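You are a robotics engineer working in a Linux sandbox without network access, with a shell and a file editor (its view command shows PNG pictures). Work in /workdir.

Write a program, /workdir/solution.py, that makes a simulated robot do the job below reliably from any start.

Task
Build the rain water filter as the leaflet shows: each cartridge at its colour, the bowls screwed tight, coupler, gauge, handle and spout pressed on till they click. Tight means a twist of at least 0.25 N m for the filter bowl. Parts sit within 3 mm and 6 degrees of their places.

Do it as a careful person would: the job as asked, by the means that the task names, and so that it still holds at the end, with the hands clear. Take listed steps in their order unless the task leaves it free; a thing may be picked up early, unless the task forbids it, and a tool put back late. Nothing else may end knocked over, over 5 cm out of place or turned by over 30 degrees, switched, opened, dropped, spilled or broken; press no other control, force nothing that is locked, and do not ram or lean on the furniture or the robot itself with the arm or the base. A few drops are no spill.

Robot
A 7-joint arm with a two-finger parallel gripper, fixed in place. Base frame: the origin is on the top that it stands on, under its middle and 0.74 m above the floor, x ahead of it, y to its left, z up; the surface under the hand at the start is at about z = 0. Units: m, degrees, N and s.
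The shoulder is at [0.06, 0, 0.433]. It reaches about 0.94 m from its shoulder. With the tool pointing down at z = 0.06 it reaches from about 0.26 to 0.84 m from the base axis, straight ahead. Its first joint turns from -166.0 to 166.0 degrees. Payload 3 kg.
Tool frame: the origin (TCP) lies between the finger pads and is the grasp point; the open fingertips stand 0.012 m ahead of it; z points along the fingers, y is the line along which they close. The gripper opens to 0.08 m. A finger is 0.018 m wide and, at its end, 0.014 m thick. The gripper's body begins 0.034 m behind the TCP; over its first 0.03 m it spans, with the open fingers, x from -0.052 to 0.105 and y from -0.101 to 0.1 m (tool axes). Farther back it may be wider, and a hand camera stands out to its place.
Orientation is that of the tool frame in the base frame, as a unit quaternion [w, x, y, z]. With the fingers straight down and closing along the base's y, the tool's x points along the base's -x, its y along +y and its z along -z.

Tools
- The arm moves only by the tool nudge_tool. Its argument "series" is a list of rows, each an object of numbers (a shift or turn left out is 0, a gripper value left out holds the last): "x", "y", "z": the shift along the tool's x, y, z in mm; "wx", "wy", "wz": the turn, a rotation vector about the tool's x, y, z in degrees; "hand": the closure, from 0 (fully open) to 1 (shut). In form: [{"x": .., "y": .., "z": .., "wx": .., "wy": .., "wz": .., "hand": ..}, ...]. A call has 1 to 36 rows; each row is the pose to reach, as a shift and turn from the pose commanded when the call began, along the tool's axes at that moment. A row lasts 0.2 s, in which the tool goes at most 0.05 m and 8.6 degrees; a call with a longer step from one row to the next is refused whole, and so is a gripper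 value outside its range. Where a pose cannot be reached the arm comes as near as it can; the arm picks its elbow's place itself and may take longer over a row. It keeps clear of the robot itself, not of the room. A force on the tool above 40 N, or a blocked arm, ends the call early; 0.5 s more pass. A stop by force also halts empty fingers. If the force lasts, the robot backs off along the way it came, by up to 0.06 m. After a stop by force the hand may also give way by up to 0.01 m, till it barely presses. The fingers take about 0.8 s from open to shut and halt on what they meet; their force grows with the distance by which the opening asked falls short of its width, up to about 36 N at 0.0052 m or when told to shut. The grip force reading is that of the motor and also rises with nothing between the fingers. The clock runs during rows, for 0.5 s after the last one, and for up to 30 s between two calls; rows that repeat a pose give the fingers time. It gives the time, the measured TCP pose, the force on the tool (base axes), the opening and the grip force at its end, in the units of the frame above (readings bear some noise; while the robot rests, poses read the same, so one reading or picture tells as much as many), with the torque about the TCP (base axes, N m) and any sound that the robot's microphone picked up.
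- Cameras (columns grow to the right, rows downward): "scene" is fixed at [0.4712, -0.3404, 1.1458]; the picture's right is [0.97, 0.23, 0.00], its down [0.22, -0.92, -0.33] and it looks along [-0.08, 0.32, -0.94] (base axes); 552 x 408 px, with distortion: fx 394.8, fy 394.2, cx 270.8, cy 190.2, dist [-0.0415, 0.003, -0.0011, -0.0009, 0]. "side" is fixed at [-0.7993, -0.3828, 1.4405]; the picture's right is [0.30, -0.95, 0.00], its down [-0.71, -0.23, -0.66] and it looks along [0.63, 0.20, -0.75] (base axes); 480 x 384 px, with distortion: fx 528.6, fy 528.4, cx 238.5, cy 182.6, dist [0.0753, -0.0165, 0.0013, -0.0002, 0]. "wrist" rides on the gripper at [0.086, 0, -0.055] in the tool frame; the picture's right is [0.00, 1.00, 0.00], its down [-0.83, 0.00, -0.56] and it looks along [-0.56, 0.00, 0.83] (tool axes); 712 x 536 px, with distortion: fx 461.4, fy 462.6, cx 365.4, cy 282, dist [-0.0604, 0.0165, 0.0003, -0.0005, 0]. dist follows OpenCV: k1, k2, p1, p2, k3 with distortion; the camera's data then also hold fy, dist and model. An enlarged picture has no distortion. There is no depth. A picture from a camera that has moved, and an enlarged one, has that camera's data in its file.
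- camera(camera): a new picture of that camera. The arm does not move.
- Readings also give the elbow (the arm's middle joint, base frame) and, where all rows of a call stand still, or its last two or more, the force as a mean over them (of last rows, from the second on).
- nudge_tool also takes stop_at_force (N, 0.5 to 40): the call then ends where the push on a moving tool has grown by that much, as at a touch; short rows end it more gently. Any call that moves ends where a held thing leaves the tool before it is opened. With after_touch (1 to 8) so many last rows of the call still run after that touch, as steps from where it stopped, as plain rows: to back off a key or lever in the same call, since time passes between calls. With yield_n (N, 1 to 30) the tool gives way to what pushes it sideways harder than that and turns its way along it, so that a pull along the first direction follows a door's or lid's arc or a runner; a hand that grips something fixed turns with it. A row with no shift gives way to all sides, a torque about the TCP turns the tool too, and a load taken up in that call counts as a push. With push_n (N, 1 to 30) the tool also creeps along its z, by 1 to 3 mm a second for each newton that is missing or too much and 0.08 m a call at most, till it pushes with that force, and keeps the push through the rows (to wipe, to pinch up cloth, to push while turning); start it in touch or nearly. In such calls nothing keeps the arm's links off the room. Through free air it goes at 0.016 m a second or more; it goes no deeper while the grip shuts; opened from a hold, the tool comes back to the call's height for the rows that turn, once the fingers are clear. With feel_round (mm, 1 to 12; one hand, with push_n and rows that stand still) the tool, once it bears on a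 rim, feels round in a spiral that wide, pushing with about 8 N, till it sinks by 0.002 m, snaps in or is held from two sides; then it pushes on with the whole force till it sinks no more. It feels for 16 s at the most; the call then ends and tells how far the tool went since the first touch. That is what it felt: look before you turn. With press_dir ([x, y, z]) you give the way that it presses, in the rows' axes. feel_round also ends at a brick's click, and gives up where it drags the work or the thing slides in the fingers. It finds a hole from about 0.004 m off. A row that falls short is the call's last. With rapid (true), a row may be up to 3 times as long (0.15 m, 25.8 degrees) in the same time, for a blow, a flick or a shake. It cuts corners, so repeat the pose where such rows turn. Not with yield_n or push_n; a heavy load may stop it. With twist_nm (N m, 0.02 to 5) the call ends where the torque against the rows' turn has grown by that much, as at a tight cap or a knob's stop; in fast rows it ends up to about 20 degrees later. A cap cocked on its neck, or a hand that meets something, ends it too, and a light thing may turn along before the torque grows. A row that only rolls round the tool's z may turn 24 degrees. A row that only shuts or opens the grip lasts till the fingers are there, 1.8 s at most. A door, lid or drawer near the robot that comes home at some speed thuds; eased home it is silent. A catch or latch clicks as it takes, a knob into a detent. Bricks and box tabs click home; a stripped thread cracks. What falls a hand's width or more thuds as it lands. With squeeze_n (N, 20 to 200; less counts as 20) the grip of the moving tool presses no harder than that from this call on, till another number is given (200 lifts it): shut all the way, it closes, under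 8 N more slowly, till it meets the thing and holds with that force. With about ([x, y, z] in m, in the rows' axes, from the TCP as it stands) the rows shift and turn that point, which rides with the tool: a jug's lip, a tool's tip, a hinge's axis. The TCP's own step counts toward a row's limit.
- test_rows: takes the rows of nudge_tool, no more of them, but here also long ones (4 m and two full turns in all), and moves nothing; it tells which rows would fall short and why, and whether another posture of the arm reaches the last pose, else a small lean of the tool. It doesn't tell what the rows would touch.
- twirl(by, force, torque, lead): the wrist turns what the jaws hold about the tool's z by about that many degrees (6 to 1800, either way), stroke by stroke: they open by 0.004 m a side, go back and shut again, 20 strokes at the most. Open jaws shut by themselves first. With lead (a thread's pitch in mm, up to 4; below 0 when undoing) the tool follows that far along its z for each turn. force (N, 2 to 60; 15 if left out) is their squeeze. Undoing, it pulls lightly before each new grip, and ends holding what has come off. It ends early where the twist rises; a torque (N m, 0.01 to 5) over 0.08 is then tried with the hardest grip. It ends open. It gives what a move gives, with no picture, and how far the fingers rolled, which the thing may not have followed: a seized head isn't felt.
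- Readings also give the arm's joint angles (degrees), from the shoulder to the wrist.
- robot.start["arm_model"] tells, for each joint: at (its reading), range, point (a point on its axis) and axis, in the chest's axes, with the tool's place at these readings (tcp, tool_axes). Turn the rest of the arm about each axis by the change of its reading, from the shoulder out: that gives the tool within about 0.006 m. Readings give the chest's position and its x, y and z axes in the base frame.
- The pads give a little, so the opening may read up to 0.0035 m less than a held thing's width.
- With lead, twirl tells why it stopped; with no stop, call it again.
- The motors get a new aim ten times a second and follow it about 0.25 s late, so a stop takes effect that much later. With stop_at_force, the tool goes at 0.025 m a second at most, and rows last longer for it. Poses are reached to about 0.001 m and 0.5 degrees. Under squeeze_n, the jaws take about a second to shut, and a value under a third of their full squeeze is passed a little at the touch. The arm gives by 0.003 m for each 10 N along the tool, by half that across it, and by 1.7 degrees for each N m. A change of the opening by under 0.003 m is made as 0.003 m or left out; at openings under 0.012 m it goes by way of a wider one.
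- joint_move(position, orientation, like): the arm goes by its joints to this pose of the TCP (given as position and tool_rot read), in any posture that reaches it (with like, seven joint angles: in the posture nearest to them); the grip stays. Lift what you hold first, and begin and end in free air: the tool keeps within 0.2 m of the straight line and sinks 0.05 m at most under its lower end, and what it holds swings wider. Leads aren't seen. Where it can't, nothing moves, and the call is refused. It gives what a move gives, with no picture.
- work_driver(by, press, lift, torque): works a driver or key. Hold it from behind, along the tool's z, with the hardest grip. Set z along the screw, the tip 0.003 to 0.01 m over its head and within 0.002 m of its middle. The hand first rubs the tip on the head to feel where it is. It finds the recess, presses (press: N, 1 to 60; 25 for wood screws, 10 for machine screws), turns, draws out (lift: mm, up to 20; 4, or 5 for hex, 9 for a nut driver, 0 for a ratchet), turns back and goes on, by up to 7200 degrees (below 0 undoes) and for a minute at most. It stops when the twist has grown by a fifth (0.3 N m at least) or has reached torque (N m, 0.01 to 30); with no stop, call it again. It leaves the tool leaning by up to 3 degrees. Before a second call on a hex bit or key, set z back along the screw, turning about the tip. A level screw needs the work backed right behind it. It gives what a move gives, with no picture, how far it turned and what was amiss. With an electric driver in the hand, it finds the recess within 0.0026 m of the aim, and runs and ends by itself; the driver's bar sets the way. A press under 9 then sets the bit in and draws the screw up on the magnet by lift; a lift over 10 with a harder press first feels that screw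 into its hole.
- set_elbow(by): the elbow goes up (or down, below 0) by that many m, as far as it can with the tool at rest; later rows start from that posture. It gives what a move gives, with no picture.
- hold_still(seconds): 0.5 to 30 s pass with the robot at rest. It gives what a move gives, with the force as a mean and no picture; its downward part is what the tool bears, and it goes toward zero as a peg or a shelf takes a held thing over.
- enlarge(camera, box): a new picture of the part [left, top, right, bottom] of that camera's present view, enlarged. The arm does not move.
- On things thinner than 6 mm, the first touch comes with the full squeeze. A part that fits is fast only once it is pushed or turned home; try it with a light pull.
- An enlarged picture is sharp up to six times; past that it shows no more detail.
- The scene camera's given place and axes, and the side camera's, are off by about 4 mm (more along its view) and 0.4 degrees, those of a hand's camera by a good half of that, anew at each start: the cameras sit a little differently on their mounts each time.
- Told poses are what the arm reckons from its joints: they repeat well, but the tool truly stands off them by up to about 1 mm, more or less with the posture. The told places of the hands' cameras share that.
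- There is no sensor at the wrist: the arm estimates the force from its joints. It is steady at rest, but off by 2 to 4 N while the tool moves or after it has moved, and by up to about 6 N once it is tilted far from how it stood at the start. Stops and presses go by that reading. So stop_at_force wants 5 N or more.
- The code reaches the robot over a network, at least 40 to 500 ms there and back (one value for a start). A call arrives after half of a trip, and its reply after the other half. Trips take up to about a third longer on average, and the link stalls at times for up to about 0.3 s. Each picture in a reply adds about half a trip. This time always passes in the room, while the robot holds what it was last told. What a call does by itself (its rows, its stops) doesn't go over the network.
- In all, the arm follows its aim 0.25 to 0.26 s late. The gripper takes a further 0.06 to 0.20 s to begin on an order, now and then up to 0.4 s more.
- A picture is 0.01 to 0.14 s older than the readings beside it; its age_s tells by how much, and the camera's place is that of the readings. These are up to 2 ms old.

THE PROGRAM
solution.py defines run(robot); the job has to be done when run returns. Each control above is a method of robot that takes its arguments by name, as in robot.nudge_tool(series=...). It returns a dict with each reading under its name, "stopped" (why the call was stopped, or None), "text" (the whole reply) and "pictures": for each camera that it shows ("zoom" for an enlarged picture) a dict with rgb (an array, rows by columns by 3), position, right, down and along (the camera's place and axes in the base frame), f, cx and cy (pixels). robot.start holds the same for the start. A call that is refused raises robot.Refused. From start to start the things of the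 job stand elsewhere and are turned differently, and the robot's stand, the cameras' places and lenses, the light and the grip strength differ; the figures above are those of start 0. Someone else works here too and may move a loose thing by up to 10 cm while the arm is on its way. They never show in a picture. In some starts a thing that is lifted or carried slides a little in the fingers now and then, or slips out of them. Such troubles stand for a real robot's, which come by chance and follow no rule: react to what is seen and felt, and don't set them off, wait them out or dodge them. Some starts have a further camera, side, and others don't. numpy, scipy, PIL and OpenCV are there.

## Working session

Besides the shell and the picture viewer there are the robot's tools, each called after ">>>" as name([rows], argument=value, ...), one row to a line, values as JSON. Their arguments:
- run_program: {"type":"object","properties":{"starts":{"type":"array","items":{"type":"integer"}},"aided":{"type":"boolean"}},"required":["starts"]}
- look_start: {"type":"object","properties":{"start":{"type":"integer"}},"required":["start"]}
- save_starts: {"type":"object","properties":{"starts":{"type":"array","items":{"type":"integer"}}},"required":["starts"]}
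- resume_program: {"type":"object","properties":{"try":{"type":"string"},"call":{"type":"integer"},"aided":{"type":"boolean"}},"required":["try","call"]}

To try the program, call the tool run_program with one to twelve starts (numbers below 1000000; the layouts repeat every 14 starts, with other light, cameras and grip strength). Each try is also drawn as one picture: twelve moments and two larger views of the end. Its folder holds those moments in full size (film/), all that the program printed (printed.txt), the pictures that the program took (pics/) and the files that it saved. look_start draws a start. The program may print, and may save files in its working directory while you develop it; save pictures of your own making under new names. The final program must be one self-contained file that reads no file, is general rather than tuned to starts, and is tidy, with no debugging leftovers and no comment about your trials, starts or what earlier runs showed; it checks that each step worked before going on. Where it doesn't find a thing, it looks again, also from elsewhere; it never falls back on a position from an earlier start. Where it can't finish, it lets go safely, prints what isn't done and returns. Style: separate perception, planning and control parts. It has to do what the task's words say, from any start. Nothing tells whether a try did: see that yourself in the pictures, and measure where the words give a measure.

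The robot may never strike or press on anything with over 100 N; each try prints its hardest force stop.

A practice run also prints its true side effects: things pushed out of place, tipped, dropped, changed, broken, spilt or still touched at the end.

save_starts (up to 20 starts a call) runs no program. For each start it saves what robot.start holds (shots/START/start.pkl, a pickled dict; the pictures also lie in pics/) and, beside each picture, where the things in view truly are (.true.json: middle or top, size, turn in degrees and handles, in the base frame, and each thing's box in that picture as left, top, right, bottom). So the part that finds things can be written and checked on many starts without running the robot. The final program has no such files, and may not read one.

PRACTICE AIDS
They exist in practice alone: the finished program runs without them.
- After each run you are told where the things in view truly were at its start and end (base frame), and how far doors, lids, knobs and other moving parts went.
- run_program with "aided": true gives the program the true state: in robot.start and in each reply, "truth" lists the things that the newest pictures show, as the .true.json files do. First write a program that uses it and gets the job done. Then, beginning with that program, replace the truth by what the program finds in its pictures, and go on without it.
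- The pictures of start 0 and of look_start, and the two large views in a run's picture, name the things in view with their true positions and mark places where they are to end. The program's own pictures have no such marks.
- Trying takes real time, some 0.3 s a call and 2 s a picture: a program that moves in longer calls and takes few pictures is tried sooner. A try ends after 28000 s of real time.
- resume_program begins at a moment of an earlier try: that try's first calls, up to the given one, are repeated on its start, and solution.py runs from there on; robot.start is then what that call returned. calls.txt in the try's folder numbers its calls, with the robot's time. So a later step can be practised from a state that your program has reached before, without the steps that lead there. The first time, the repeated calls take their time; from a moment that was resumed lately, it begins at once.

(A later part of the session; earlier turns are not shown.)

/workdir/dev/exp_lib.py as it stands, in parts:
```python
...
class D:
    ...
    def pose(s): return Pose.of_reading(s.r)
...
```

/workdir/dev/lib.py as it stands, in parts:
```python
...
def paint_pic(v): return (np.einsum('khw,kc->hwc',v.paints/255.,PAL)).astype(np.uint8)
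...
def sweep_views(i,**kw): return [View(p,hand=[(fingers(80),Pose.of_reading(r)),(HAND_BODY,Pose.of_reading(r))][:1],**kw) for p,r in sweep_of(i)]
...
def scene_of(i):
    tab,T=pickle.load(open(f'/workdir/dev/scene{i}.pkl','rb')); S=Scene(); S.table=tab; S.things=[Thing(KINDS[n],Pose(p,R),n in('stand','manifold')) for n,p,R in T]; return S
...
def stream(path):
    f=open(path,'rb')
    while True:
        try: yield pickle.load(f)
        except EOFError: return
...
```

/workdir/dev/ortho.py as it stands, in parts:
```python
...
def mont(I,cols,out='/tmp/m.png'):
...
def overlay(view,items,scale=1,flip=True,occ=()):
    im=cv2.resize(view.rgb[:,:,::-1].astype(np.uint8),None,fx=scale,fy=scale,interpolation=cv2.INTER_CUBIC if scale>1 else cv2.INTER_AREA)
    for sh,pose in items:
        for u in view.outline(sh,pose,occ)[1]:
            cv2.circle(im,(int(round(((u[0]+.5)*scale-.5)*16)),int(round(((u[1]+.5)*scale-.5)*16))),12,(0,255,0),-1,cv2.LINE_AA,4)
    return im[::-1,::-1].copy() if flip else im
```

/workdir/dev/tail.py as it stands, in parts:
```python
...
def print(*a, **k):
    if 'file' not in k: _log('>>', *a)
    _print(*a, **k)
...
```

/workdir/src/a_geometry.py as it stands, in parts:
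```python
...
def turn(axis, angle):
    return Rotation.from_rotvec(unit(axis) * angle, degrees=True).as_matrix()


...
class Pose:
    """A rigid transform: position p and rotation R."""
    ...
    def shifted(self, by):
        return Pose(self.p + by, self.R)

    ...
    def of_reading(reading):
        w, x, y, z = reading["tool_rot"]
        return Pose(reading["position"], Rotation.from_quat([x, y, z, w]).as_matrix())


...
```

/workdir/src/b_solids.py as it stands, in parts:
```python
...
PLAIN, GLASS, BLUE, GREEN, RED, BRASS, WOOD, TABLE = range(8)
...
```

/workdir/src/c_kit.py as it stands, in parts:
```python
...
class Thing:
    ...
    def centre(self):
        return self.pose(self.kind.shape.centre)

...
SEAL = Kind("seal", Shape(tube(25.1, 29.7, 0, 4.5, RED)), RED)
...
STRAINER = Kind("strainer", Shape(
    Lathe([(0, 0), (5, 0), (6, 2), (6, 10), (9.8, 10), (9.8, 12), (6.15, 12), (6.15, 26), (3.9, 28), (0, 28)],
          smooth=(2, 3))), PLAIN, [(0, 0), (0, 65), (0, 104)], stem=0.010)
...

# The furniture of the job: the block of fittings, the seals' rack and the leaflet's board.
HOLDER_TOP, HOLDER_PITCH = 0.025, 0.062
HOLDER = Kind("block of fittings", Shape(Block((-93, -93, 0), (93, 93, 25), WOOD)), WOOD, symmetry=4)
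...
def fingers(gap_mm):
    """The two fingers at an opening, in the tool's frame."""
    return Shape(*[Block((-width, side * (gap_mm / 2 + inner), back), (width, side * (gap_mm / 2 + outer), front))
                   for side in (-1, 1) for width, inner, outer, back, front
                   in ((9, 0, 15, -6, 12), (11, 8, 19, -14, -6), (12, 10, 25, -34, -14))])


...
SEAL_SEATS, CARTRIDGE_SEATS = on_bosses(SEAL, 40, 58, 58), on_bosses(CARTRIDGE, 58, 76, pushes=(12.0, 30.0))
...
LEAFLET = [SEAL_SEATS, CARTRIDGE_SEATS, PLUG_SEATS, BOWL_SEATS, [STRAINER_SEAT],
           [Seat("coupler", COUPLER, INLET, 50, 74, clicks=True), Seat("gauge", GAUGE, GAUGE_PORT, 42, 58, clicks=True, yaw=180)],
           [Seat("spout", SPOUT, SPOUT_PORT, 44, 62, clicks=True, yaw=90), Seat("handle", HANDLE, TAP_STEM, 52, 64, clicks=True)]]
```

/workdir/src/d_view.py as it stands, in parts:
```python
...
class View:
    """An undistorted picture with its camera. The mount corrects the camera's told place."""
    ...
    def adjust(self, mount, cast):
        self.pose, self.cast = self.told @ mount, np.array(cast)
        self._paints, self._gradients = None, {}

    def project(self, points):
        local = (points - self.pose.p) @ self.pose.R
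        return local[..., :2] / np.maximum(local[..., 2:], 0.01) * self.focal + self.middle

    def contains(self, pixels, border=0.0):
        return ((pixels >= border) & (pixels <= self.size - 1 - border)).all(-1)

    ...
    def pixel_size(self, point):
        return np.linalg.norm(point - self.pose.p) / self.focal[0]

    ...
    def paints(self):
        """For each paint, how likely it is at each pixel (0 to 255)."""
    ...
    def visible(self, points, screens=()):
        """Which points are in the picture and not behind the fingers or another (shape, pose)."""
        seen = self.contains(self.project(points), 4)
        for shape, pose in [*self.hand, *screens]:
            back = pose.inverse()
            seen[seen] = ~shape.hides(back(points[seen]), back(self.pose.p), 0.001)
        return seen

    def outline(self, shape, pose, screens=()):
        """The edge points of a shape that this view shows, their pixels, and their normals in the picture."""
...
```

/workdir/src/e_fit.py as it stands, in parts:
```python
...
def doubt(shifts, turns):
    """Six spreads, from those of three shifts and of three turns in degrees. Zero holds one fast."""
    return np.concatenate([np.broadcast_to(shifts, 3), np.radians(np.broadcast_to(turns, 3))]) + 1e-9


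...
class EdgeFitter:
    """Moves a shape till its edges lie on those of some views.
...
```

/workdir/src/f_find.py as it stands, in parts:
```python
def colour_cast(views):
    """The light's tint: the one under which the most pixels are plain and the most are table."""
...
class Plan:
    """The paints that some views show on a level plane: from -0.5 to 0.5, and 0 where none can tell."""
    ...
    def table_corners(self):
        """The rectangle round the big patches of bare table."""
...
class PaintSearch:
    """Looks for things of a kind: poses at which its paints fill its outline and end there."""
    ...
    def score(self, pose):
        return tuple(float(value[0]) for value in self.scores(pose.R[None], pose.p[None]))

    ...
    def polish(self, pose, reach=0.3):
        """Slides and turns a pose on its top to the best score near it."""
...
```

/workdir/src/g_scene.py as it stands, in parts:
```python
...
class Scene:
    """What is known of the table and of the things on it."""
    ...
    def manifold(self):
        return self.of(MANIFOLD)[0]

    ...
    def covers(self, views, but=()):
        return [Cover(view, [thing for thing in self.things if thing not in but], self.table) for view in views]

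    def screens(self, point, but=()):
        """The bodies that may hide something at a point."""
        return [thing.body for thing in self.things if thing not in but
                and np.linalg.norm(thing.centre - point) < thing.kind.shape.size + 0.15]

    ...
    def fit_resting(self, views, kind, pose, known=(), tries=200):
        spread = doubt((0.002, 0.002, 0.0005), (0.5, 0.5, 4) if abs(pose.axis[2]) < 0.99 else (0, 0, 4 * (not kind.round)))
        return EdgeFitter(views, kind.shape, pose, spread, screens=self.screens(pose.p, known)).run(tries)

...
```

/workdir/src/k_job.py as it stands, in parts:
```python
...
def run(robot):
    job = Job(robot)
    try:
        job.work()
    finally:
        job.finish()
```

```bash
cd /workdir && cat src/e_fit.py src/d_view.py
```

```text
class Fit:
    """A fitted pose and the share of its edges that the pictures bear out."""

    def __init__(self, pose, support):
        self.pose, self.support = pose, support


class Sighting:
    """How far the edges in a view lie from those of a shape at some pose (metres, at the shape)."""

    FAINT = 0.02  # edge strength that counts half

    def __init__(self, view, shape, pose, screens, window):
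        self.points, pixels, normals = view.outline(shape, pose, screens)
        scale = view.pixel_size(pose(shape.centre))
        sigma = max(window / scale, 0.8)
        reach = int(2.5 * sigma) + 2
        profile = view.edge_profiles(pixels, normals, reach)
        middle = profile[:, 1:-1]
        peak = (middle >= profile[:, :-2]) & (middle > profile[:, 2:])
        merit = peak * middle / (middle + 3 * self.FAINT) * np.exp(-0.5 * (np.arange(1 - reach, reach) / sigma) ** 2)
        rows, pick = np.arange(len(pixels)), merit.argmax(1) + 1
        before, top, after = (profile[rows, pick + k] for k in (-1, 0, 1))
        fraction = np.clip(0.5 * (after - before) / np.maximum(2 * top - before - after, 1e-6), -0.5, 0.5)
        self.miss, self.sigma = (pick - reach + fraction) * scale, sigma * scale
        self.strength = (merit.max(1) > 0) * top ** 2 / (top ** 2 + self.FAINT ** 2)
        self.slope = np.column_stack([((view.project(self.points + 1e-4 * way) - pixels) * normals).sum(1)
                                      for way in np.eye(3)]) * scale / 1e-4

    def jacobian(self, frame):
        """How the edges move for shifts along, and turns about, the axes of a frame."""
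        return np.hstack([self.slope @ frame.R, np.cross(self.points - frame.p, self.slope) @ frame.R])

    def trust(self, moved):
        return self.strength * np.exp(-0.5 * ((self.miss - moved) / self.sigma) ** 2)


def doubt(shifts, turns):
    """Six spreads, from those of three shifts and of three turns in degrees. Zero holds one fast."""
    return np.concatenate([np.broadcast_to(shifts, 3), np.radians(np.broadcast_to(turns, 3))]) + 1e-9


def best_step(sightings, jacobians, offset, spread):
    """The robust least-squares step that meets the edges, for an offset that has a known spread."""
    step = np.zeros(len(offset))
    for _ in range(4):
        information, pull = np.eye(len(offset)), -offset / spread
        for sighting, jacobian in zip(sightings, jacobians):
            weight = sighting.trust(jacobian @ step) * min(1.0, 60 / max(len(jacobian), 1)) / (0.6 * sighting.sigma) ** 2
            scaled = jacobian * spread
            information += scaled.T @ (scaled * weight[:, None])
            pull += scaled.T @ (sighting.miss * weight)
        step = np.linalg.solve(information, pull) * spread
    return step


def moved(pose, frame, offset):
    """A pose after three shifts along, and three turns (radians) about, the axes of a frame."""
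    return pose.turned(Rotation.from_rotvec(frame.R @ offset[3:]).as_matrix(), frame.p).shifted(frame.R @ offset[:3])


class EdgeFitter:
    """Moves a shape till its edges lie on those of some views.

    The spread is the doubt of the first guess, in a frame: by default the base's axes at the shape's middle.
    The screens are (shape, pose) pairs that may hide it.
    """

    def __init__(self, views, shape, guess, spread, frame=None, screens=()):
        self.shape, self.guess, self.spread, self.screens = shape, guess, spread, screens
        self.frame = frame or Pose(guess(shape.centre))
        self.views = [view for view in views if view.contains(view.project(guess(shape.corners))).any()
                      or view.contains(view.project(guess(shape.centre)))]

    def search(self, tries):
        """The offset, within the spread, at which the most edges are met: a shrinking random search."""
        random = np.random.default_rng(0)
        best, width = np.zeros(6), 1.6 * self.spread
        for blur in (0.0012, 0.0008, 0.0005):
            pose = moved(self.guess, self.frame, best)
            offsets = np.vstack([np.zeros(6), random.uniform(-1.3, 1.3, (tries, 6)) * width])
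            turns = Rotation.from_rotvec(offsets[:, 3:] @ self.frame.R.T).as_matrix()
            pivot = self.frame(best[:3])
            score = -0.006 * (((best + offsets) / self.spread) ** 2)[:, self.spread > 1e-8].sum(1)
            for view in self.views:
                points, _, normals = view.outline(self.shape, pose, self.screens)
                if len(points) < 8:
                    continue
                some = random.permutation(len(points))[:250]
                shifted = (points[some] - pivot) @ turns.transpose(0, 2, 1) + self.frame(best[:3] + offsets[:, None, :3])
                strength = view.edge_strength(view.project(shifted), normals[some], blur / view.pixel_size(pose.p))
                score += (strength / (strength + Sighting.FAINT)).mean(1) / len(self.views)
            best, width = best + offsets[score.argmax()], width * 0.33
        return best

    def refine(self, offset, windows=(0.0008, 0.0005, 0.0003, 0.0002)):
        for window in windows:
            pose = moved(self.guess, self.frame, offset)
            sightings = [Sighting(view, self.shape, pose, self.screens, window) for view in self.views]
            count = sum(len(sighting.miss) for sighting in sightings)
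            if count < 12:
                return Fit(pose, 0.0)
            jacobians = [sighting.jacobian(Pose(self.frame(offset[:3]), self.frame.R)) for sighting in sightings]
            step = best_step(sightings, jacobians, offset, self.spread)
            offset = offset + step
        met = sum(sighting.trust(jacobian @ step).sum() for sighting, jacobian in zip(sightings, jacobians))
        unscreened = sum(len(view.outline(self.shape, pose)[0]) for view in self.views) if self.screens else 0
        return Fit(moved(self.guess, self.frame, offset), met / (max(count, 0.6 * unscreened) + 6))

    def run(self, tries=1500):
        """The better of a fit from the guess and one from a search about it."""
        fits = [self.refine(np.zeros(6))] + ([self.refine(self.search(tries))] if tries else [])
        return max(fits, key=lambda fit: fit.support)


def fit_mount(views, things, spread):
    """Corrects the views' cameras alike, together with some things that stand level; returns the correction."""
    spread = np.concatenate([spread] + [doubt((0.005, 0.005, 0), (0, 0, 2))] * len(things))
    offset, cameras, guesses = np.zeros(len(spread)), [view.pose for view in views], [thing.pose for thing in things]
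    for window in (0.004, 0.003, 0.002, 0.0015, 0.001, 0.0007, 0.0005, 0.0003, 0.0002):
        sightings, jacobians = [], []
        for view, (index, thing) in itertools.product(views, enumerate(things, 1)):
            screens = [other.body for other in things if other is not thing]
            sightings.append(Sighting(view, *thing.body, screens, window))
            jacobians.append(np.zeros((len(sightings[-1].miss), len(spread))))
            jacobians[-1][:, :6] = -sightings[-1].jacobian(view.pose)
            jacobians[-1][:, 6 * index:6 * index + 6] = sightings[-1].jacobian(Pose(thing.pose.p))
        offset += best_step(sightings, jacobians, offset, spread)
        correction = moved(Pose(), Pose(), offset[:6])
        for view, camera in zip(views, cameras):
            view.pose = camera @ correction
        for thing, guess, own in zip(things, guesses, offset[6:].reshape(-1, 6)):
            thing.pose = moved(guess, Pose(guess.p), own)
    return correction


# ======================================================================================
# Perception: pictures, finding things by their colours and fitting them to their edges
# ======================================================================================

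class View:
    """An undistorted picture with its camera. The mount corrects the camera's told place."""

    # How warm (red against blue) and how green each paint looks under neutral light.
    TINTS = {PLAIN: (0.02, 0.0), GLASS: (-0.24, 0.0), BLUE: (-0.85, -0.06), GREEN: (-0.2, 0.3), RED: (0.85, -0.2),
             BRASS: (1.05, 0.2), WOOD: (0.56, 0.06), TABLE: (0.42, -0.01)}

    def __init__(self, picture, mount=None, cast=(0.05, -0.005), hand=()):
        self.rgb = np.asarray(picture["rgb"], np.uint8)
        axes = np.column_stack([picture["right"], picture["down"], picture["along"]])
        self.told = Pose(picture["position"], Rotation.from_matrix(axes).as_matrix())
        self.focal = np.array([picture["f"], picture.get("fy", picture["f"])])
        self.middle = np.array([picture["cx"], picture["cy"]])
        self.size = np.array(self.rgb.shape[1::-1])
        self.hand = list(hand)  # (shape, pose) of the fingers
        self.adjust(mount or Pose(), cast)

    def adjust(self, mount, cast):
        self.pose, self.cast = self.told @ mount, np.array(cast)
        self._paints, self._gradients = None, {}

    def project(self, points):
        local = (points - self.pose.p) @ self.pose.R
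        return local[..., :2] / np.maximum(local[..., 2:], 0.01) * self.focal + self.middle

    def contains(self, pixels, border=0.0):
        return ((pixels >= border) & (pixels <= self.size - 1 - border)).all(-1)

    def rays(self, pixels):
        return np.column_stack([(pixels - self.middle) / self.focal, np.ones(len(pixels))]) @ self.pose.R.T

    def at_height(self, pixels, z):
        """Where the rays of these pixels meet a level plane."""
        rays = self.rays(pixels)
        return self.pose.p + rays * ((z - self.pose.p[2]) / np.minimum(rays[:, 2], -1e-3))[:, None]

    def pixel_size(self, point):
        return np.linalg.norm(point - self.pose.p) / self.focal[0]

    def cells(self, pixels):
        """Rows and columns of pixels, and which of them lie in the picture."""
        column, row = np.moveaxis(np.clip(pixels + 0.5, 0, self.size - 1).astype(np.int32), -1, 0)
        return row, column, self.contains(pixels)

    def tints(self):
        red, green, blue = np.moveaxis(np.log(cv2.GaussianBlur(self.rgb.astype(np.float32), (0, 0), 0.7) + 8), -1, 0)
        return np.dstack([red - blue, green - (red + blue) / 2])

    @property
    def paints(self):
        """For each paint, how likely it is at each pixel (0 to 255)."""
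        if self._paints is None:
            warm, green = np.moveaxis(self.tints() - self.cast.astype(np.float32), -1, 0)
            fit = np.array([-((warm - w) / 0.14) ** 2 - ((green - g) / 0.045) ** 2
                            for w, g in map(self.TINTS.get, range(len(self.TINTS)))])
            odds = np.exp(fit - fit.max(0))
            self._paints = (255 * odds / odds.sum(0)).astype(np.uint8)
        return self._paints

    def visible(self, points, screens=()):
        """Which points are in the picture and not behind the fingers or another (shape, pose)."""
        seen = self.contains(self.project(points), 4)
        for shape, pose in [*self.hand, *screens]:
            back = pose.inverse()
            seen[seen] = ~shape.hides(back(points[seen]), back(self.pose.p), 0.001)
        return seen

    def outline(self, shape, pose, screens=()):
        """The edge points of a shape that this view shows, their pixels, and their normals in the picture."""
        eye, scale = pose.inverse()(self.pose.p), self.pixel_size(pose(shape.centre))
        points, tangents = shape.edges(eye, max(5 * scale, min(shape.size / 40, 0.002)))
        keep = self.visible(pose(points), screens)
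        keep[keep] = ~shape.hides(points[keep], eye)
        points, tangents = pose(points[keep]), tangents[keep] @ pose.R.T
        pixels = self.project(points)
        along = self.project(points + scale * tangents) - pixels
        keep = np.linalg.norm(along, axis=1) > 0.15
        return points[keep], pixels[keep], unit(along[keep])[:, ::-1] * [1, -1]

    def tone(self):
        return np.sqrt(cv2.GaussianBlur(self.rgb.astype(np.float32), (0, 0), 0.7) / 255 + 0.02)

    def edge_profiles(self, pixels, normals, reach):
        """Edge strength across each edge point, for offsets from -reach to reach pixels."""
        if len(pixels) == 0:
            return np.zeros((0, 2 * reach + 1))
        offsets = np.arange(-reach - 1, reach + 2)
        line = pixels[:, None] + offsets[:, None] * normals[:, None]
        tangents = normals[:, None, ::-1] * [1, -1]
        tone = sum(cv2.remap(self.tone, (line + side * tangents).astype(np.float32), None,
                             cv2.INTER_LINEAR, borderMode=cv2.BORDER_REPLICATE) for side in (-1.5, 0, 1.5)) / 3
        step = tone[:, 2:] - tone[:, :-2]
        grey = step.mean(-1, keepdims=True)
        return np.sqrt(grey[..., 0] ** 2 + 2 * ((step - grey) ** 2).sum(-1))

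    def edge_strength(self, pixels, normals, blur):
        """Strength of edges with the given normals within about blur pixels of the pixels (h, n, 2)."""
        blur = max(round(blur * 2) / 2, 0.5)
        if blur not in self._gradients:
            dx, dy = (cv2.Sobel(self.tone, cv2.CV_32F, *order) / 4 for order in ((1, 0), (0, 1)))
            dx, dy = (1.4 * d - 0.85 * d.mean(-1, keepdims=True) for d in (dx, dy))
            tensor = np.dstack([(dx * dx - dy * dy).sum(-1), 2 * (dx * dy).sum(-1)])
            tensor /= np.sqrt(np.linalg.norm(tensor, axis=-1, keepdims=True)) + 0.01
            self._gradients[blur] = cv2.GaussianBlur(tensor, (0, 0), blur) * np.sqrt(max(blur, 1))
        tensor = cv2.remap(self._gradients[blur], pixels.astype(np.float32), None, cv2.INTER_LINEAR)
        nx, ny = normals.T
        return np.maximum(tensor[..., 0] * (nx * nx - ny * ny) + tensor[..., 1] * 2 * nx * ny, 0)
```

```bash
cd /workdir && cat >> dev/lib.py <<'E'
def state_at(run,n):
    import io
    NAMED={k.name:k for k in list(globals().values()) if isinstance(k,Kind)}; NAMED.update({"seat "+s.name:s for st in LEAFLET for s in st}); NAMED.update({k:v for k,v in globals().items() if isinstance(v,type)})
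    class U(pickle.Unpickler):
        def persistent_load(s,k): return NAMED[k]
    p=f'/workdir/runs/{run}/state_{n:04d}.pkl'
    b=next((b for m,b in stream(f'/workdir/runs/{run}/looks.pkl') if m==n),None) or open(p,'rb').read()
    return U(io.BytesIO(b)).load()
def view_at(run,n,st=None):
    st=st or state_at(run,n); last=None
    for m,name,kw,r in stream(f'/workdir/runs/{run}/calls.pkl'):
        if 'joint angles' in r: last=r
        if m==n: break
    z=dict(r['pictures']['zoom']); z['rgb']=cv2.imdecode(np.frombuffer(z['rgb'],np.uint8),-1)
    v=View(z,st['mount'],st['cast'],[(fingers(round(1000*last['finger_gap'])),Pose.of_reading(last))]); v.tool=Pose.of_reading(last); v.n=n; return v
def looks_of(run): return [m for m,b in stream(f'/workdir/runs/{run}/looks.pkl')]
def vcrop(v,p,half=.05,size=330,items=(),occ=()):
    p=np.array(p,float); u=v.project(p); h=half/v.pixel_size(p); sc=size/2/h
    im=cv2.getRectSubPix(overlay(v,items,sc,False,occ),(size,size),tuple((u*sc).astype(float)))[::-1,::-1].copy(); cv2.putText(im,str(getattr(v,'n','')),(3,14),0,.5,(0,255,255),1); return im
E
cat > /tmp/v.py <<'E'
exec(open('/workdir/dev/lib.py').read())
r='025_start5'; I=[]
for n,k in ((161,2),(209,1),(254,0),(258,0)):
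    st=state_at(r,n); v=view_at(r,n,st); S=st['scene']; place=S.manifold.pose@SEAL_SEATS[k].pose; part=st['begun'][SEAL_SEATS[k]]
    scr=S.screens(place.p,[part])
    spread = doubt((0.0006, 0.0006, 0.002), (1.5, 1.5, 0))
    for h in (0,.006,.012):
        f=EdgeFitter([v],SEAL.shape,place.shifted(Z*h),spread,screens=scr).run(300); print(n,h,round(f.support,2),((f.pose.p-place.p)*1000).round(1),len(v.outline(SEAL.shape,f.pose,scr)[0]),len(v.outline(SEAL.shape,f.pose)[0]))
    I.append(vcrop(v,place.p,.04,300,[(SEAL.shape,place)],scr))
st=state_at(r,34); p=np.array([.0333,-.3483,.01])
for n in looks_of(r)[:9]:
    v=view_at(r,n,st); u=v.project(p)
    if v.contains(u): I.append(vcrop(v,p,.06,300,[])); print(n,u,v.visible(p[None],S.screens(p)))
mont(I,4)
E
OMP_NUM_THREADS=1 python /tmp/v.py
```

```text
161 0 0.45 [-0.8  1.  -1.9] 78 230
161 0.006 0.46 [-0.8  1.  -1.7] 78 230
161 0.012 0.38 [-0.8  0.2  8. ] 144 230
209 0 0.3 [-0.3 -0.2 -1.5] 81 225
209 0.006 0.53 [-0.2 -0.2 -0.3] 83 226
209 0.012 0.39 [-1.  -0.7  5.8] 158 234
254 0 0.26 [ 0.  -0.  -1.8] 70 241
254 0.006 0.3 [ 0.  -0.1 -1.7] 56 241
254 0.012 0.36 [-0.1 -0.1 -1.7] 57 241
258 0 0.31 [ 0.4 -0.3 -2. ] 30 211
258 0.006 0.29 [ 0.3 -0.2 -1.8] 37 211
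258 0.012 0.2 [ 0.  -0.7 11.8] 136 220
13 [536.3337 464.8547] [False]
15 [449.8137 384.46  ] [ True]
17 [329.9849 370.1511] [ True]
```

View /tmp/m.png

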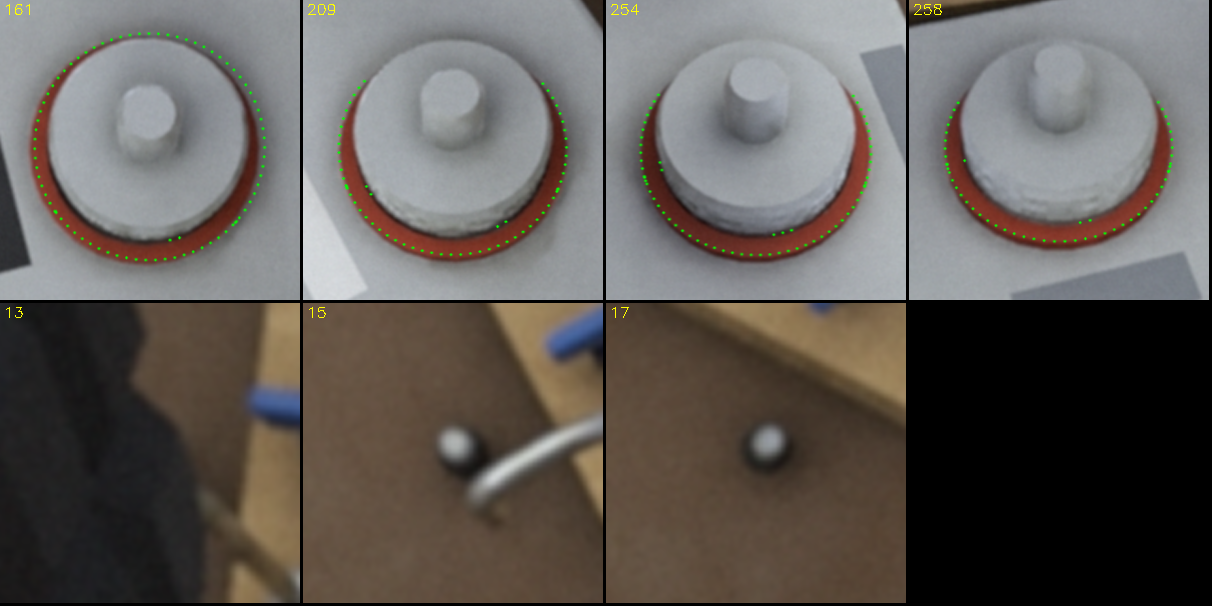

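```bash
cd /workdir && cat src/f_find.py
```

```text
def colour_cast(views):
    """The light's tint: the one under which the most pixels are plain and the most are table."""
    tints = np.concatenate([view.tints()[::3, ::3].reshape(-1, 2) for view in views])
    cell, low = np.array([0.01, 0.003]), np.array([-1.0, -0.3])
    counts = ndimage.gaussian_filter(np.histogram2d(*((tints - low) / cell).T, np.arange(201) - 0.5)[0], 1.5)
    casts = np.mgrid[-25:35, -25:25].reshape(2, -1).T * cell
    plain, table = (ndimage.map_coordinates(counts, ((casts + View.TINTS[paint] - low) / cell).T, order=1)
                    for paint in (PLAIN, TABLE))
    return casts[(plain * table).argmax()]


class Cover:
    """What the known things take up of a view: how high they stand, and in which paints."""

    def __init__(self, view, things, table=None):
        self.view = view
        self.top = np.full(view.rgb.shape[:2], -1.0, np.float32)
        self.paints = np.zeros((len(View.TINTS),) + self.top.shape, np.uint8)
        if table is not None:
            on_table = np.zeros(self.top.shape, np.uint8)
            self._fill(on_table, table, 1, 0)
            self.paints[:, on_table == 0] = 1
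        hulls = [(paint, thing.pose(points)) for thing in things for paint, points in thing.kind.shape.hulls]
        for paint, points in sorted(hulls, key=lambda hull: hull[1][:, 2].max()):
            self._fill(self.top, points, points[:, 2].max(), 0.001)
            for alike in {PLAIN: (PLAIN, GLASS), GLASS: (PLAIN, GLASS, BLUE), BLUE: (PLAIN, GLASS, BLUE),
                          GREEN: (PLAIN, GREEN)}.get(paint, (paint,)):
                self._fill(self.paints[alike], points, 1, 0.003)
        for shape, pose in view.hand:
            for _, points in shape.hulls:
                self._fill(self.top, pose(points), 9.0, 0.003)

    def _fill(self, image, points, value, skin):
        points = points[(points - self.view.pose.p) @ self.view.pose.axis > 0.02]
        if len(points) > 2:
            hull = cv2.convexHull(np.round(self.view.project(points)).astype(np.int32))
            cv2.fillConvexPoly(image, hull, float(value))
            cv2.polylines(image, [hull], True, float(value), 1 + int(2 * skin / self.view.pixel_size(points.mean(0))))

    def evidence(self, pixels, heights, paints):
        """How well points at some pixels and heights show their paints, and whether the view can tell."""
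        row, column, inside = self.view.cells(pixels)
        telling = inside & (heights > self.top[row, column] - 0.004) & (self.paints[paints, row, column] == 0)
        return self.view.paints[paints, row, column] / np.float32(255), telling


class Plan:
    """The paints that some views show on a level plane: from -0.5 to 0.5, and 0 where none can tell."""

    CELL, CORNER, CELLS = 0.004, np.array([-0.5, -1.15]), (576, 450)

    def __init__(self, covers, height):
        rows, columns = np.indices(self.CELLS)
        points = np.dstack([np.dstack([columns, rows]) * self.CELL + self.CORNER, np.full(self.CELLS, height)])
        paints = np.arange(len(View.TINTS))[:, None, None]
        shown, telling = np.moveaxis([cover.evidence(cover.view.project(points), height, paints) for cover in covers], 1, 0)
        mean = ((shown - 0.5) * telling).sum(0) / np.maximum(telling.sum(0), 1)
        self.paints = ((mean + np.where(telling, shown - 0.5, mean).min(0)) / 2).astype(np.float32)

    def table_corners(self):
        """The rectangle round the big patches of bare table."""
        bare = cv2.GaussianBlur(self.paints[TABLE], (0, 0), 1.0) > 0.35
        _, labels, stats, _ = cv2.connectedComponentsWithStats(
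            cv2.morphologyEx(bare.astype(np.uint8), cv2.MORPH_OPEN, np.ones((7, 7), np.uint8)))
        areas = stats[:, cv2.CC_STAT_AREA]
        patch = np.argwhere((labels > 0) & (areas[labels] > 0.1 * areas[1:].max()))[:, ::-1]
        corners = cv2.boxPoints(cv2.minAreaRect(patch.astype(np.int32))) * self.CELL + self.CORNER
        return np.column_stack([corners, np.zeros(4)])

    def match(self, kind):
        """The pose at which the top of a big, flat thing best fits the plan."""
        points, normals, paints = kind.shape.surface(self.CELL / 2)
        order = [index for index in np.argsort(points[:, 2]) if normals[index, 2] > 0.7]
        half = int(kind.shape.size / self.CELL) + 6
        best = (-np.inf, None)
        for yaw in range(0, 360 // len(kind.twins), 3):
            top = np.full((2 * half + 1,) * 2, -1)
            columns, rows = np.round(points[order] @ turn(Z, yaw).T / self.CELL + half).astype(int).T[:2]
            top[rows, columns] = paints[order]
            halo = ndimage.binary_dilation(top >= 0, iterations=5) & ~ndimage.binary_dilation(top >= 0)
            score = 0.0
            for paint in np.unique(paints):
                weights = (top == paint) / (top == paint).sum()
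                weights = weights - halo / halo.sum() if paint == kind.paint else 0.3 * weights
                score = score + cv2.filter2D(self.paints[paint], -1, weights, borderType=cv2.BORDER_CONSTANT)
            if score.max() > best[0]:
                row, column = np.unravel_index(score.argmax(), score.shape)
                best = (score.max(), Pose([*(np.array([column, row]) * self.CELL + self.CORNER), 0], turn(Z, yaw)))
        return best


class PaintSearch:
    """Looks for things of a kind: poses at which its paints fill its outline and end there."""

    def __init__(self, kind, covers, random):
        self.kind, self.covers, self.random = kind, covers, random
        points, normals, paints = kind.shape.surface(kind.shape.size / 24)
        rank = self.random.random(len(points)) * np.bincount(paints)[paints] ** 0.6
        some = np.argsort(rank)[:220]
        self.points, self.normals, self.paints = points[some], normals[some], paints[some]
        self.halo = 0.001 + 0.03 * kind.shape.size

    def scores(self, R, p):
        """A score up to 1 for each pose, and how many views' worth of evidence it rests on."""
        points = self.points @ R.transpose(0, 2, 1) + p[:, None]
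        normals = self.normals @ R.transpose(0, 2, 1)
        outward = circle(1.0, 0.35)[:, :2]
        sums = np.zeros((4, len(p)))
        for cover in self.covers:
            view = cover.view
            near = np.flatnonzero(view.contains(view.project(points[:, :8])).any(1))
            pixels, heights, sight = view.project(points[near]), points[near, :, 2], view.pose.p - p[near]
            area = np.maximum(np.einsum("hni,hi->hn", normals[near], sight), 0) + 1e-9
            shown, telling = cover.evidence(pixels, heights, self.paints)
            weight = telling * area / area.sum(1, keepdims=True)
            sums[:2, near] += [(weight * shown).sum(1), weight.sum(1)]
            rim = np.arange(len(near))[:, None], (pixels @ outward.T).argmax(1)
            halo = 1.5 + self.halo * view.focal[0] / np.linalg.norm(sight, axis=1)
            shown, telling = cover.evidence(pixels[rim] + halo[:, None, None] * outward, heights[rim], self.kind.paint)
            sums[2:, near] += [(telling * shown).mean(1), telling.mean(1)]
        return (sums[0] - sums[2] * (sums[1] + 0.1) / (sums[3] + 0.1)) / (sums[1] + 0.15), sums[1]

    def score(self, pose):
        return tuple(float(value[0]) for value in self.scores(pose.R[None], pose.p[None]))

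    def proposals(self, rests, level, allowed, count):
        """Resting poses that put some point of the thing on an unexplained pixel of its paint."""
        own = self.points[self.paints == self.kind.paint]
        found = [(np.zeros((0, 3, 3)), np.zeros((0, 3)))]
        for cover in self.covers:
            free = (cover.view.paints[self.kind.paint] > 150) & (cover.paints[self.kind.paint] == 0) & (cover.top < 1)
            free = cv2.morphologyEx(free.astype(np.uint8), cv2.MORPH_OPEN, np.ones((2, 2), np.uint8))
            pixels = np.argwhere(free)[:, ::-1].astype(float)
            pixels = pixels[allowed(cover.view.at_height(pixels, self.kind.shape.size / 4), self.kind.shape.size)]
            if len(pixels) == 0:
                continue
            pixels = self.random.choice(pixels, min(count // len(self.covers), 3 * len(pixels)))
            rest = self.random.integers(len(rests), size=len(pixels))
            yaws = Rotation.from_rotvec(np.outer(self.random.uniform(0, 2 * np.pi, len(pixels)), Z)).as_matrix()
            R = yaws @ np.array([pose.R for pose in rests])[rest]
            foot = np.array([pose.p[2] for pose in rests])[rest]
            arm = np.einsum("hij,hj->hi", R, self.random.choice(own, len(pixels)))
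            p = cover.view.at_height(pixels, foot + arm[:, 2]) - arm
            p = cover.view.at_height(pixels, level(p + R @ self.kind.shape.centre) + foot + arm[:, 2]) - arm
            keep = allowed(p + R @ self.kind.shape.centre, 0.0)
            found.append((R[keep], p[keep]))
        return joined(found)

    def polish(self, pose, reach=0.3):
        """Slides and turns a pose on its top to the best score near it."""
        best, width = -1.0, reach
        for _ in range(5):
            moves = np.vstack([np.zeros(4), self.random.normal(size=(40, 4)) * width])
            moves *= [self.kind.shape.size / 2, self.kind.shape.size / 2, 0.006 * (pose.p[2] > 0.012), 1.0]
            turns = Rotation.from_rotvec(np.outer(moves[:, 3], Z)).as_matrix()
            centre = pose(self.kind.shape.centre)
            R, p = turns @ pose.R, centre + turns @ (pose.p - centre) + moves[:, :3]
            scores = self.scores(R, p)[0]
            best, pose, width = scores.max(), Pose(p[scores.argmax()], R[scores.argmax()]), 0.55 * width
        return best, pose

    def run(self, allowed, level, seeds, keep, count=2400):
        """Distinct (score, pose) pairs, the best first. The seeds are poses that are likely anyway."""
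        R, p = joined([self.proposals(self.kind.rests, level, allowed, count),
                       *[(pose.R[None], pose.p[None]) for pose in seeds]])
        if len(p) == 0:
            return []
        scores, centres = self.scores(R, p)[0], p + R @ self.kind.shape.centre
        found = []
        while len(found) < keep and scores.max() > 0.1:
            best = scores.argmax()
            found.append(self.polish(Pose(p[best], R[best])))
            near = np.linalg.norm(centres - centres[best], axis=1) < self.kind.shape.size
            alike = (R[:, :, 2] @ R[best][:, 2] > 0.85) & (self.kind.round | (R[:, :, 0] @ R[best][:, 0] > 0.7))
            scores[near] -= 0.1
            scores[near & alike] = -1.0
        return sorted(found, key=lambda pair: -pair[0])
```

```bash
cd /workdir && cat > /tmp/v.py <<'E'
exec(open('/workdir/dev/lib.py').read())
r='025_start5'; I=[]
L=looks_of(r); print(L)
st=state_at(r,L[10]); S=st['scene']; print([t.kind.name for t in S.things]); print(st['cast'])
V=[view_at(r,n,st) for n in L[:11]]
P=Pose([.0333,-.3483,0])
cov=S.covers(V); ps=PaintSearch(STRAINER,cov,S.random)
print('score',ps.score(P),ps.polish(P)[0]); P2=ps.polish(P)[1]
f=S.fit_resting(V,STRAINER,P2); print(f.support,f.pose.p)
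for sc,p in ps.run(lambda p,s:np.hypot(*p.T[:2])<1.1,S.level,[],12): print(round(sc,2),p.p,p.axis,round(S.fit_resting(V,STRAINER,p).support,2))
for v in V:
    if v.contains(v.project(P.p)):
        I.append(vcrop(v,P.p+.01*Z,.04,300,[(STRAINER.shape,f.pose)])); w=copy.copy(v); w.rgb=paint_pic(v)[:,:,::-1]; I.append(vcrop(w,P.p+.01*Z,.04,300))
mont(I,4)
E
OMP_NUM_THREADS=1 python /tmp/v.py
```

```text
[4, 7, 9, 11, 13, 15, 17, 20, 24, 27, 30, 34, 38, 41, 43, 45, 47, 49, 51, 56, 64, 67, 69, 72, 75, 97, 103, 106, 108, 110, 112, 116, 118, 129, 131, 138, 145, 161, 166, 168, 177, 179, 184, 189, 209, 214, 216, 225, 227, 232, 237, 254, 256, 258, 260, 262, 265, 267, 269, 271, 273, 275, 278, 298, 300, 303, 305, 308, 315, 323, 325, 328, 330, 332, 334, 336]
['stand', 'manifold', 'block of fittings', 'rack', 'leaflet']
[-0.06   0.003]
score (0.0, 0.0) 0.0
0.5302147384484741 [ 0.0383 -0.3481 -0.0005]
0.61 [ 0.125  -0.3326  0.0269] [0. 0. 1.] 0.4
0.58 [ 0.1369 -0.3408  0.0431] [-0.8473  0.4727 -0.2419] 0.34
0.53 [-0.2301 -0.0414  0.    ] [0. 0. 1.] 0.16
0.48 [ 0.1089 -0.2521  0.0371] [-0.069   0.9678 -0.2419] 0.37
0.47 [ 0.1257 -0.2503  0.0324] [-0.1107  0.8995  0.4226] 0.4
0.46 [ 0.134  -0.2489  0.0358] [-0.8748 -0.4199 -0.2419] 0.35
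0.44 [0.3949 0.3039 0.0112] [-0.6185 -0.7476 -0.2419] 0.23
0.44 [0.5698 0.1982 0.0142] [-0.5348 -0.8096 -0.2419] 0.14
0.43 [0.5917 0.1967 0.0119] [ 0.9622 -0.1249 -0.2419] 0.24
0.42 [ 0.4605 -0.1292  0.0103] [-0.3833 -0.8914 -0.2419] 0.09
0.42 [0.5825 0.2729 0.0047] [-0.6932  0.5838  0.4226] 0.29
0.32 [0.5085 0.4744 0.0047] [0.7754 0.4692 0.4226] 0.22
```

View /tmp/m.png

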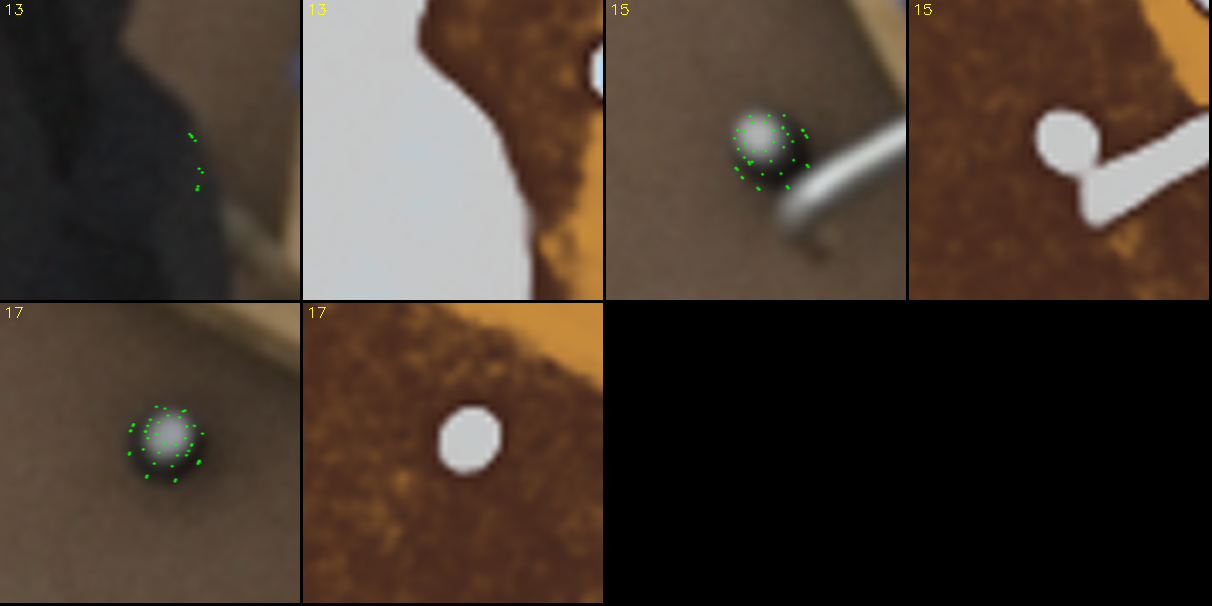

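```bash
cd /workdir && cat > /tmp/v.py <<'E'
exec(open('/workdir/dev/lib.py').read())
r='025_start5'; I=[]
L=looks_of(r)
st=state_at(r,L[10]); S=st['scene']; print(S.table[:,:2].ravel()); 
for i in range(13):
    t=scene_of(i).table; print(i,t[:,:2].ravel(),np.linalg.norm(t[0]-t[1]).round(2),np.linalg.norm(t[2]-t[1]).round(2), min(cv2.pointPolygonTest(np.float32(t[:,:2]),tuple(map(float,x.centre[:2])),True) for x in scene_of(i).things[5:]))
V=[view_at(r,n,st) for n in L[:8]]
S2=Scene(); pl=Plan(S2.covers(V),0.0); im=np.uint8((pl.paints[TABLE]+.5)*255); im=cv2.cvtColor(im,cv2.COLOR_GRAY2BGR)
cv2.polylines(im,[np.int32((S.table[:,:2]-Plan.CORNER)/Plan.CELL)],True,(0,0,255)); cv2.polylines(im,[np.int32((scene_of(5).table[:,:2]-Plan.CORNER)/Plan.CELL)],True,(0,255,0))
mont([im[::-1],cv2.resize(V[5].rgb[::-1,::-1,::-1],None,fx=.8,fy=.8)],2)
E
OMP_NUM_THREADS=1 python /tmp/v.py
```

```text
[-0.237  -0.0259  0.3962 -0.675   1.2805  0.1878  0.6473  0.8368]
0 [-0.3875 -0.189   0.2211 -0.8078  1.2618  0.2158  0.6532  0.8346] 0.87 1.46 0.20368940872124233
1 [-0.136 -0.402  0.74  -0.402  0.74   1.046 -0.136  1.046] 0.88 1.45 -0.013506188988685608
2 [-0.136 -0.598  0.752 -0.598  0.752  0.854 -0.136  0.854] 0.89 1.45 0.10448658466339111
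3 [-0.14  -0.606  0.78  -0.606  0.78   0.854 -0.14   0.854] 0.92 1.46 0.11175942420959473
4 [-0.386 -0.192  0.232 -0.81   1.264  0.222  0.646  0.84 ] 0.87 1.46 0.21785153489834141
5 [-0.3867 -0.1823  0.2147 -0.7902  1.2399  0.2242  0.6385  0.8321] 0.86 1.44 0.18181454831533536
6 [-0.3864 -0.1863  0.2229 -0.802   1.2535  0.2178  0.6442  0.8335] 0.87 1.45 0.20147011272087212
7 [-0.14  -0.606  0.744 -0.606  0.744  0.858 -0.14   0.858] 0.88 1.46 0.18241086602210999
8 [-0.3884 -0.1876  0.2255 -0.8095  1.2594  0.2111  0.6456  0.833 ] 0.87 1.45 0.21411726412680654
9 [-0.1374 -0.606   0.7309 -0.6092  0.7363  0.8415 -0.132   0.8448] 0.87 1.45 0.2163268863964546
10 [-0.2552  0.1317 -0.2505 -0.708   1.1588 -0.7001  1.1541  0.1396] 0.84 1.41 0.2234603850561502
11 [-0.314 -0.124  0.298 -0.736  1.322  0.288  0.71   0.9  ] 0.87 1.45 0.1828969776712085
12 [-0.382 -0.192  0.234 -0.808  1.262  0.22   0.646  0.836] 0.87 1.45 0.2015403673805654
```

View /tmp/m.png

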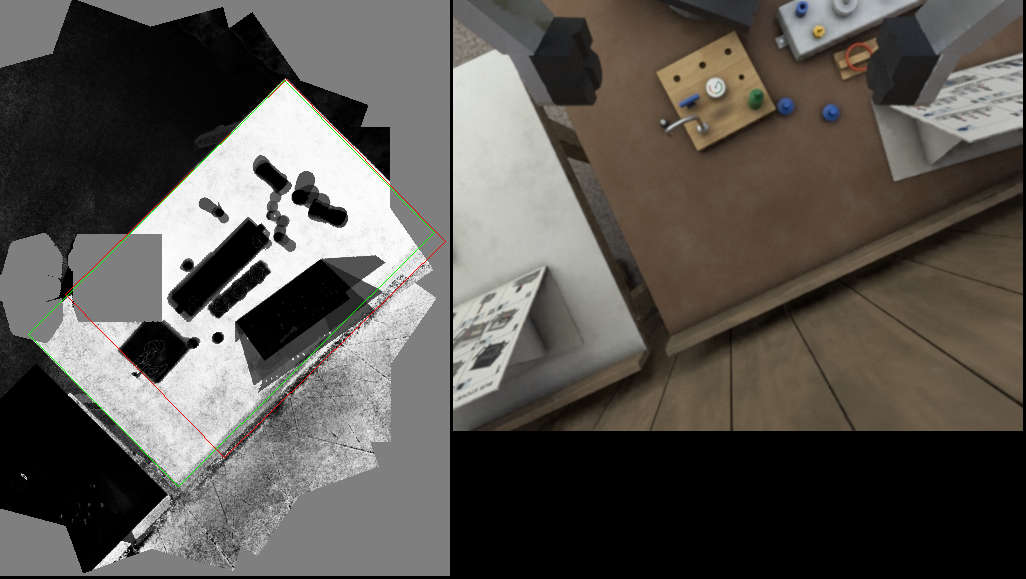

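```bash
cd /workdir && cat > dev/ed.py <<'E'
def sub(f,a,b,n=1):
    f='/workdir/src/'+[x for x in __import__('os').listdir('/workdir/src') if x.startswith(f)][0] if '/' not in f else f
    s=open(f).read(); assert s.count(a)>=1,(f,a); open(f,'w').write(s.replace(a,b,n))
def between(f,a,b,new):
    f='/workdir/src/'+[x for x in __import__('os').listdir('/workdir/src') if x.startswith(f)][0] if '/' not in f else f
    s=open(f).read(); i=s.index(a); j=s.index(b,i+1) if b else len(s); open(f,'w').write(s[:i]+new+s[j:])
E
python - <<'E'
exec(open('/workdir/dev/ed.py').read())
between('f','    def table_corners','    def match','''    def table_corners(self):
        """The rectangle of the table's size that holds the most bare table."""
        bare = cv2.resize(self.paints[TABLE], None, fx=0.5, fy=0.5, interpolation=cv2.INTER_AREA)
        cell, best = 2 * self.CELL, (-np.inf, None)
        half = int(np.linalg.norm(TABLE_TOP[0]) / cell) + 1
        for yaw in np.arange(0, 180, 1.5):
            corners = TABLE_TOP @ turn(Z, yaw).T
            inside = cv2.fillConvexPoly(np.zeros((2 * half + 1,) * 2, np.float32), np.int32(corners[:, :2] / cell + half + 0.5), 1.0)
            score = cv2.filter2D(bare, -1, inside / inside.sum(), borderType=cv2.BORDER_CONSTANT)
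            if score.max() > best[0]:
                row, column = np.unravel_index(score.argmax(), score.shape)
                best = (score.max(), corners + [*(np.array([column, row]) * cell + self.CORNER), 0])
        return best[1]

''')
sub('c','''# The furniture of the job: the block of fittings, the seals' rack and the leaflet's board.
''','''# The furniture of the job: the table, the block of fittings, the seals' rack and the leaflet's board.
TABLE_TOP = np.array([(-1, -1, 0), (1, -1, 0), (1, 1, 0), (-1, 1, 0)]) * (0.725, 0.435, 0)
''')
E
cat > /tmp/v.py <<'E'
exec(open('/workdir/dev/lib.py').read())
I=[]
def show(V,old,tag):
    t0=time.time(); pl=Plan(Scene().covers(V),0.0); t=pl.table_corners(); im=cv2.cvtColor(np.uint8((pl.paints[TABLE]+.5)*255),cv2.COLOR_GRAY2BGR)
    for tt,c in ((old,(0,255,0)),(t,(0,0,255))): cv2.polylines(im,[np.int32((tt[:,:2]-Plan.CORNER)/Plan.CELL)],True,c,2)
    I.append(cv2.resize(im[::-1],None,fx=.45,fy=.45,interpolation=cv2.INTER_AREA)); print(tag,round(time.time()-t0,1),round(1000*max(np.linalg.norm(old-c,axis=1).min() for c in t)),end='; ')
for i in range(13):
    V=sweep_views(i); c=colour_cast(V); [v.adjust(Pose(),c) for v in V]; show(V,scene_of(i).table,i)
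r='025_start5'; L=looks_of(r); st=state_at(r,L[10]); show([view_at(r,n,st) for n in L[:7]],scene_of(5).table,'25')
S=scene_of(1); print([(x.kind.name,x.centre) for x in S.things[5:] if cv2.pointPolygonTest(np.float32(S.table[:,:2]),tuple(map(float,x.centre[:2])),True)<.1])
mont(I,7)
E
OMP_NUM_THREADS=1 python /tmp/v.py
```

```text
0 1.0 13; 1 0.8 13; 2 0.8 29; 3 0.9 449; 4 0.8 11; 5 0.9 22; 6 0.8 11; 7 0.8 14; 8 0.9 9; 9 0.8 7; 10 0.9 51; 11 0.8 6; 12 0.8 8; 25 1.0 26; [('cartridge', array([-0.1495, -0.3147,  0.0197]))]
```

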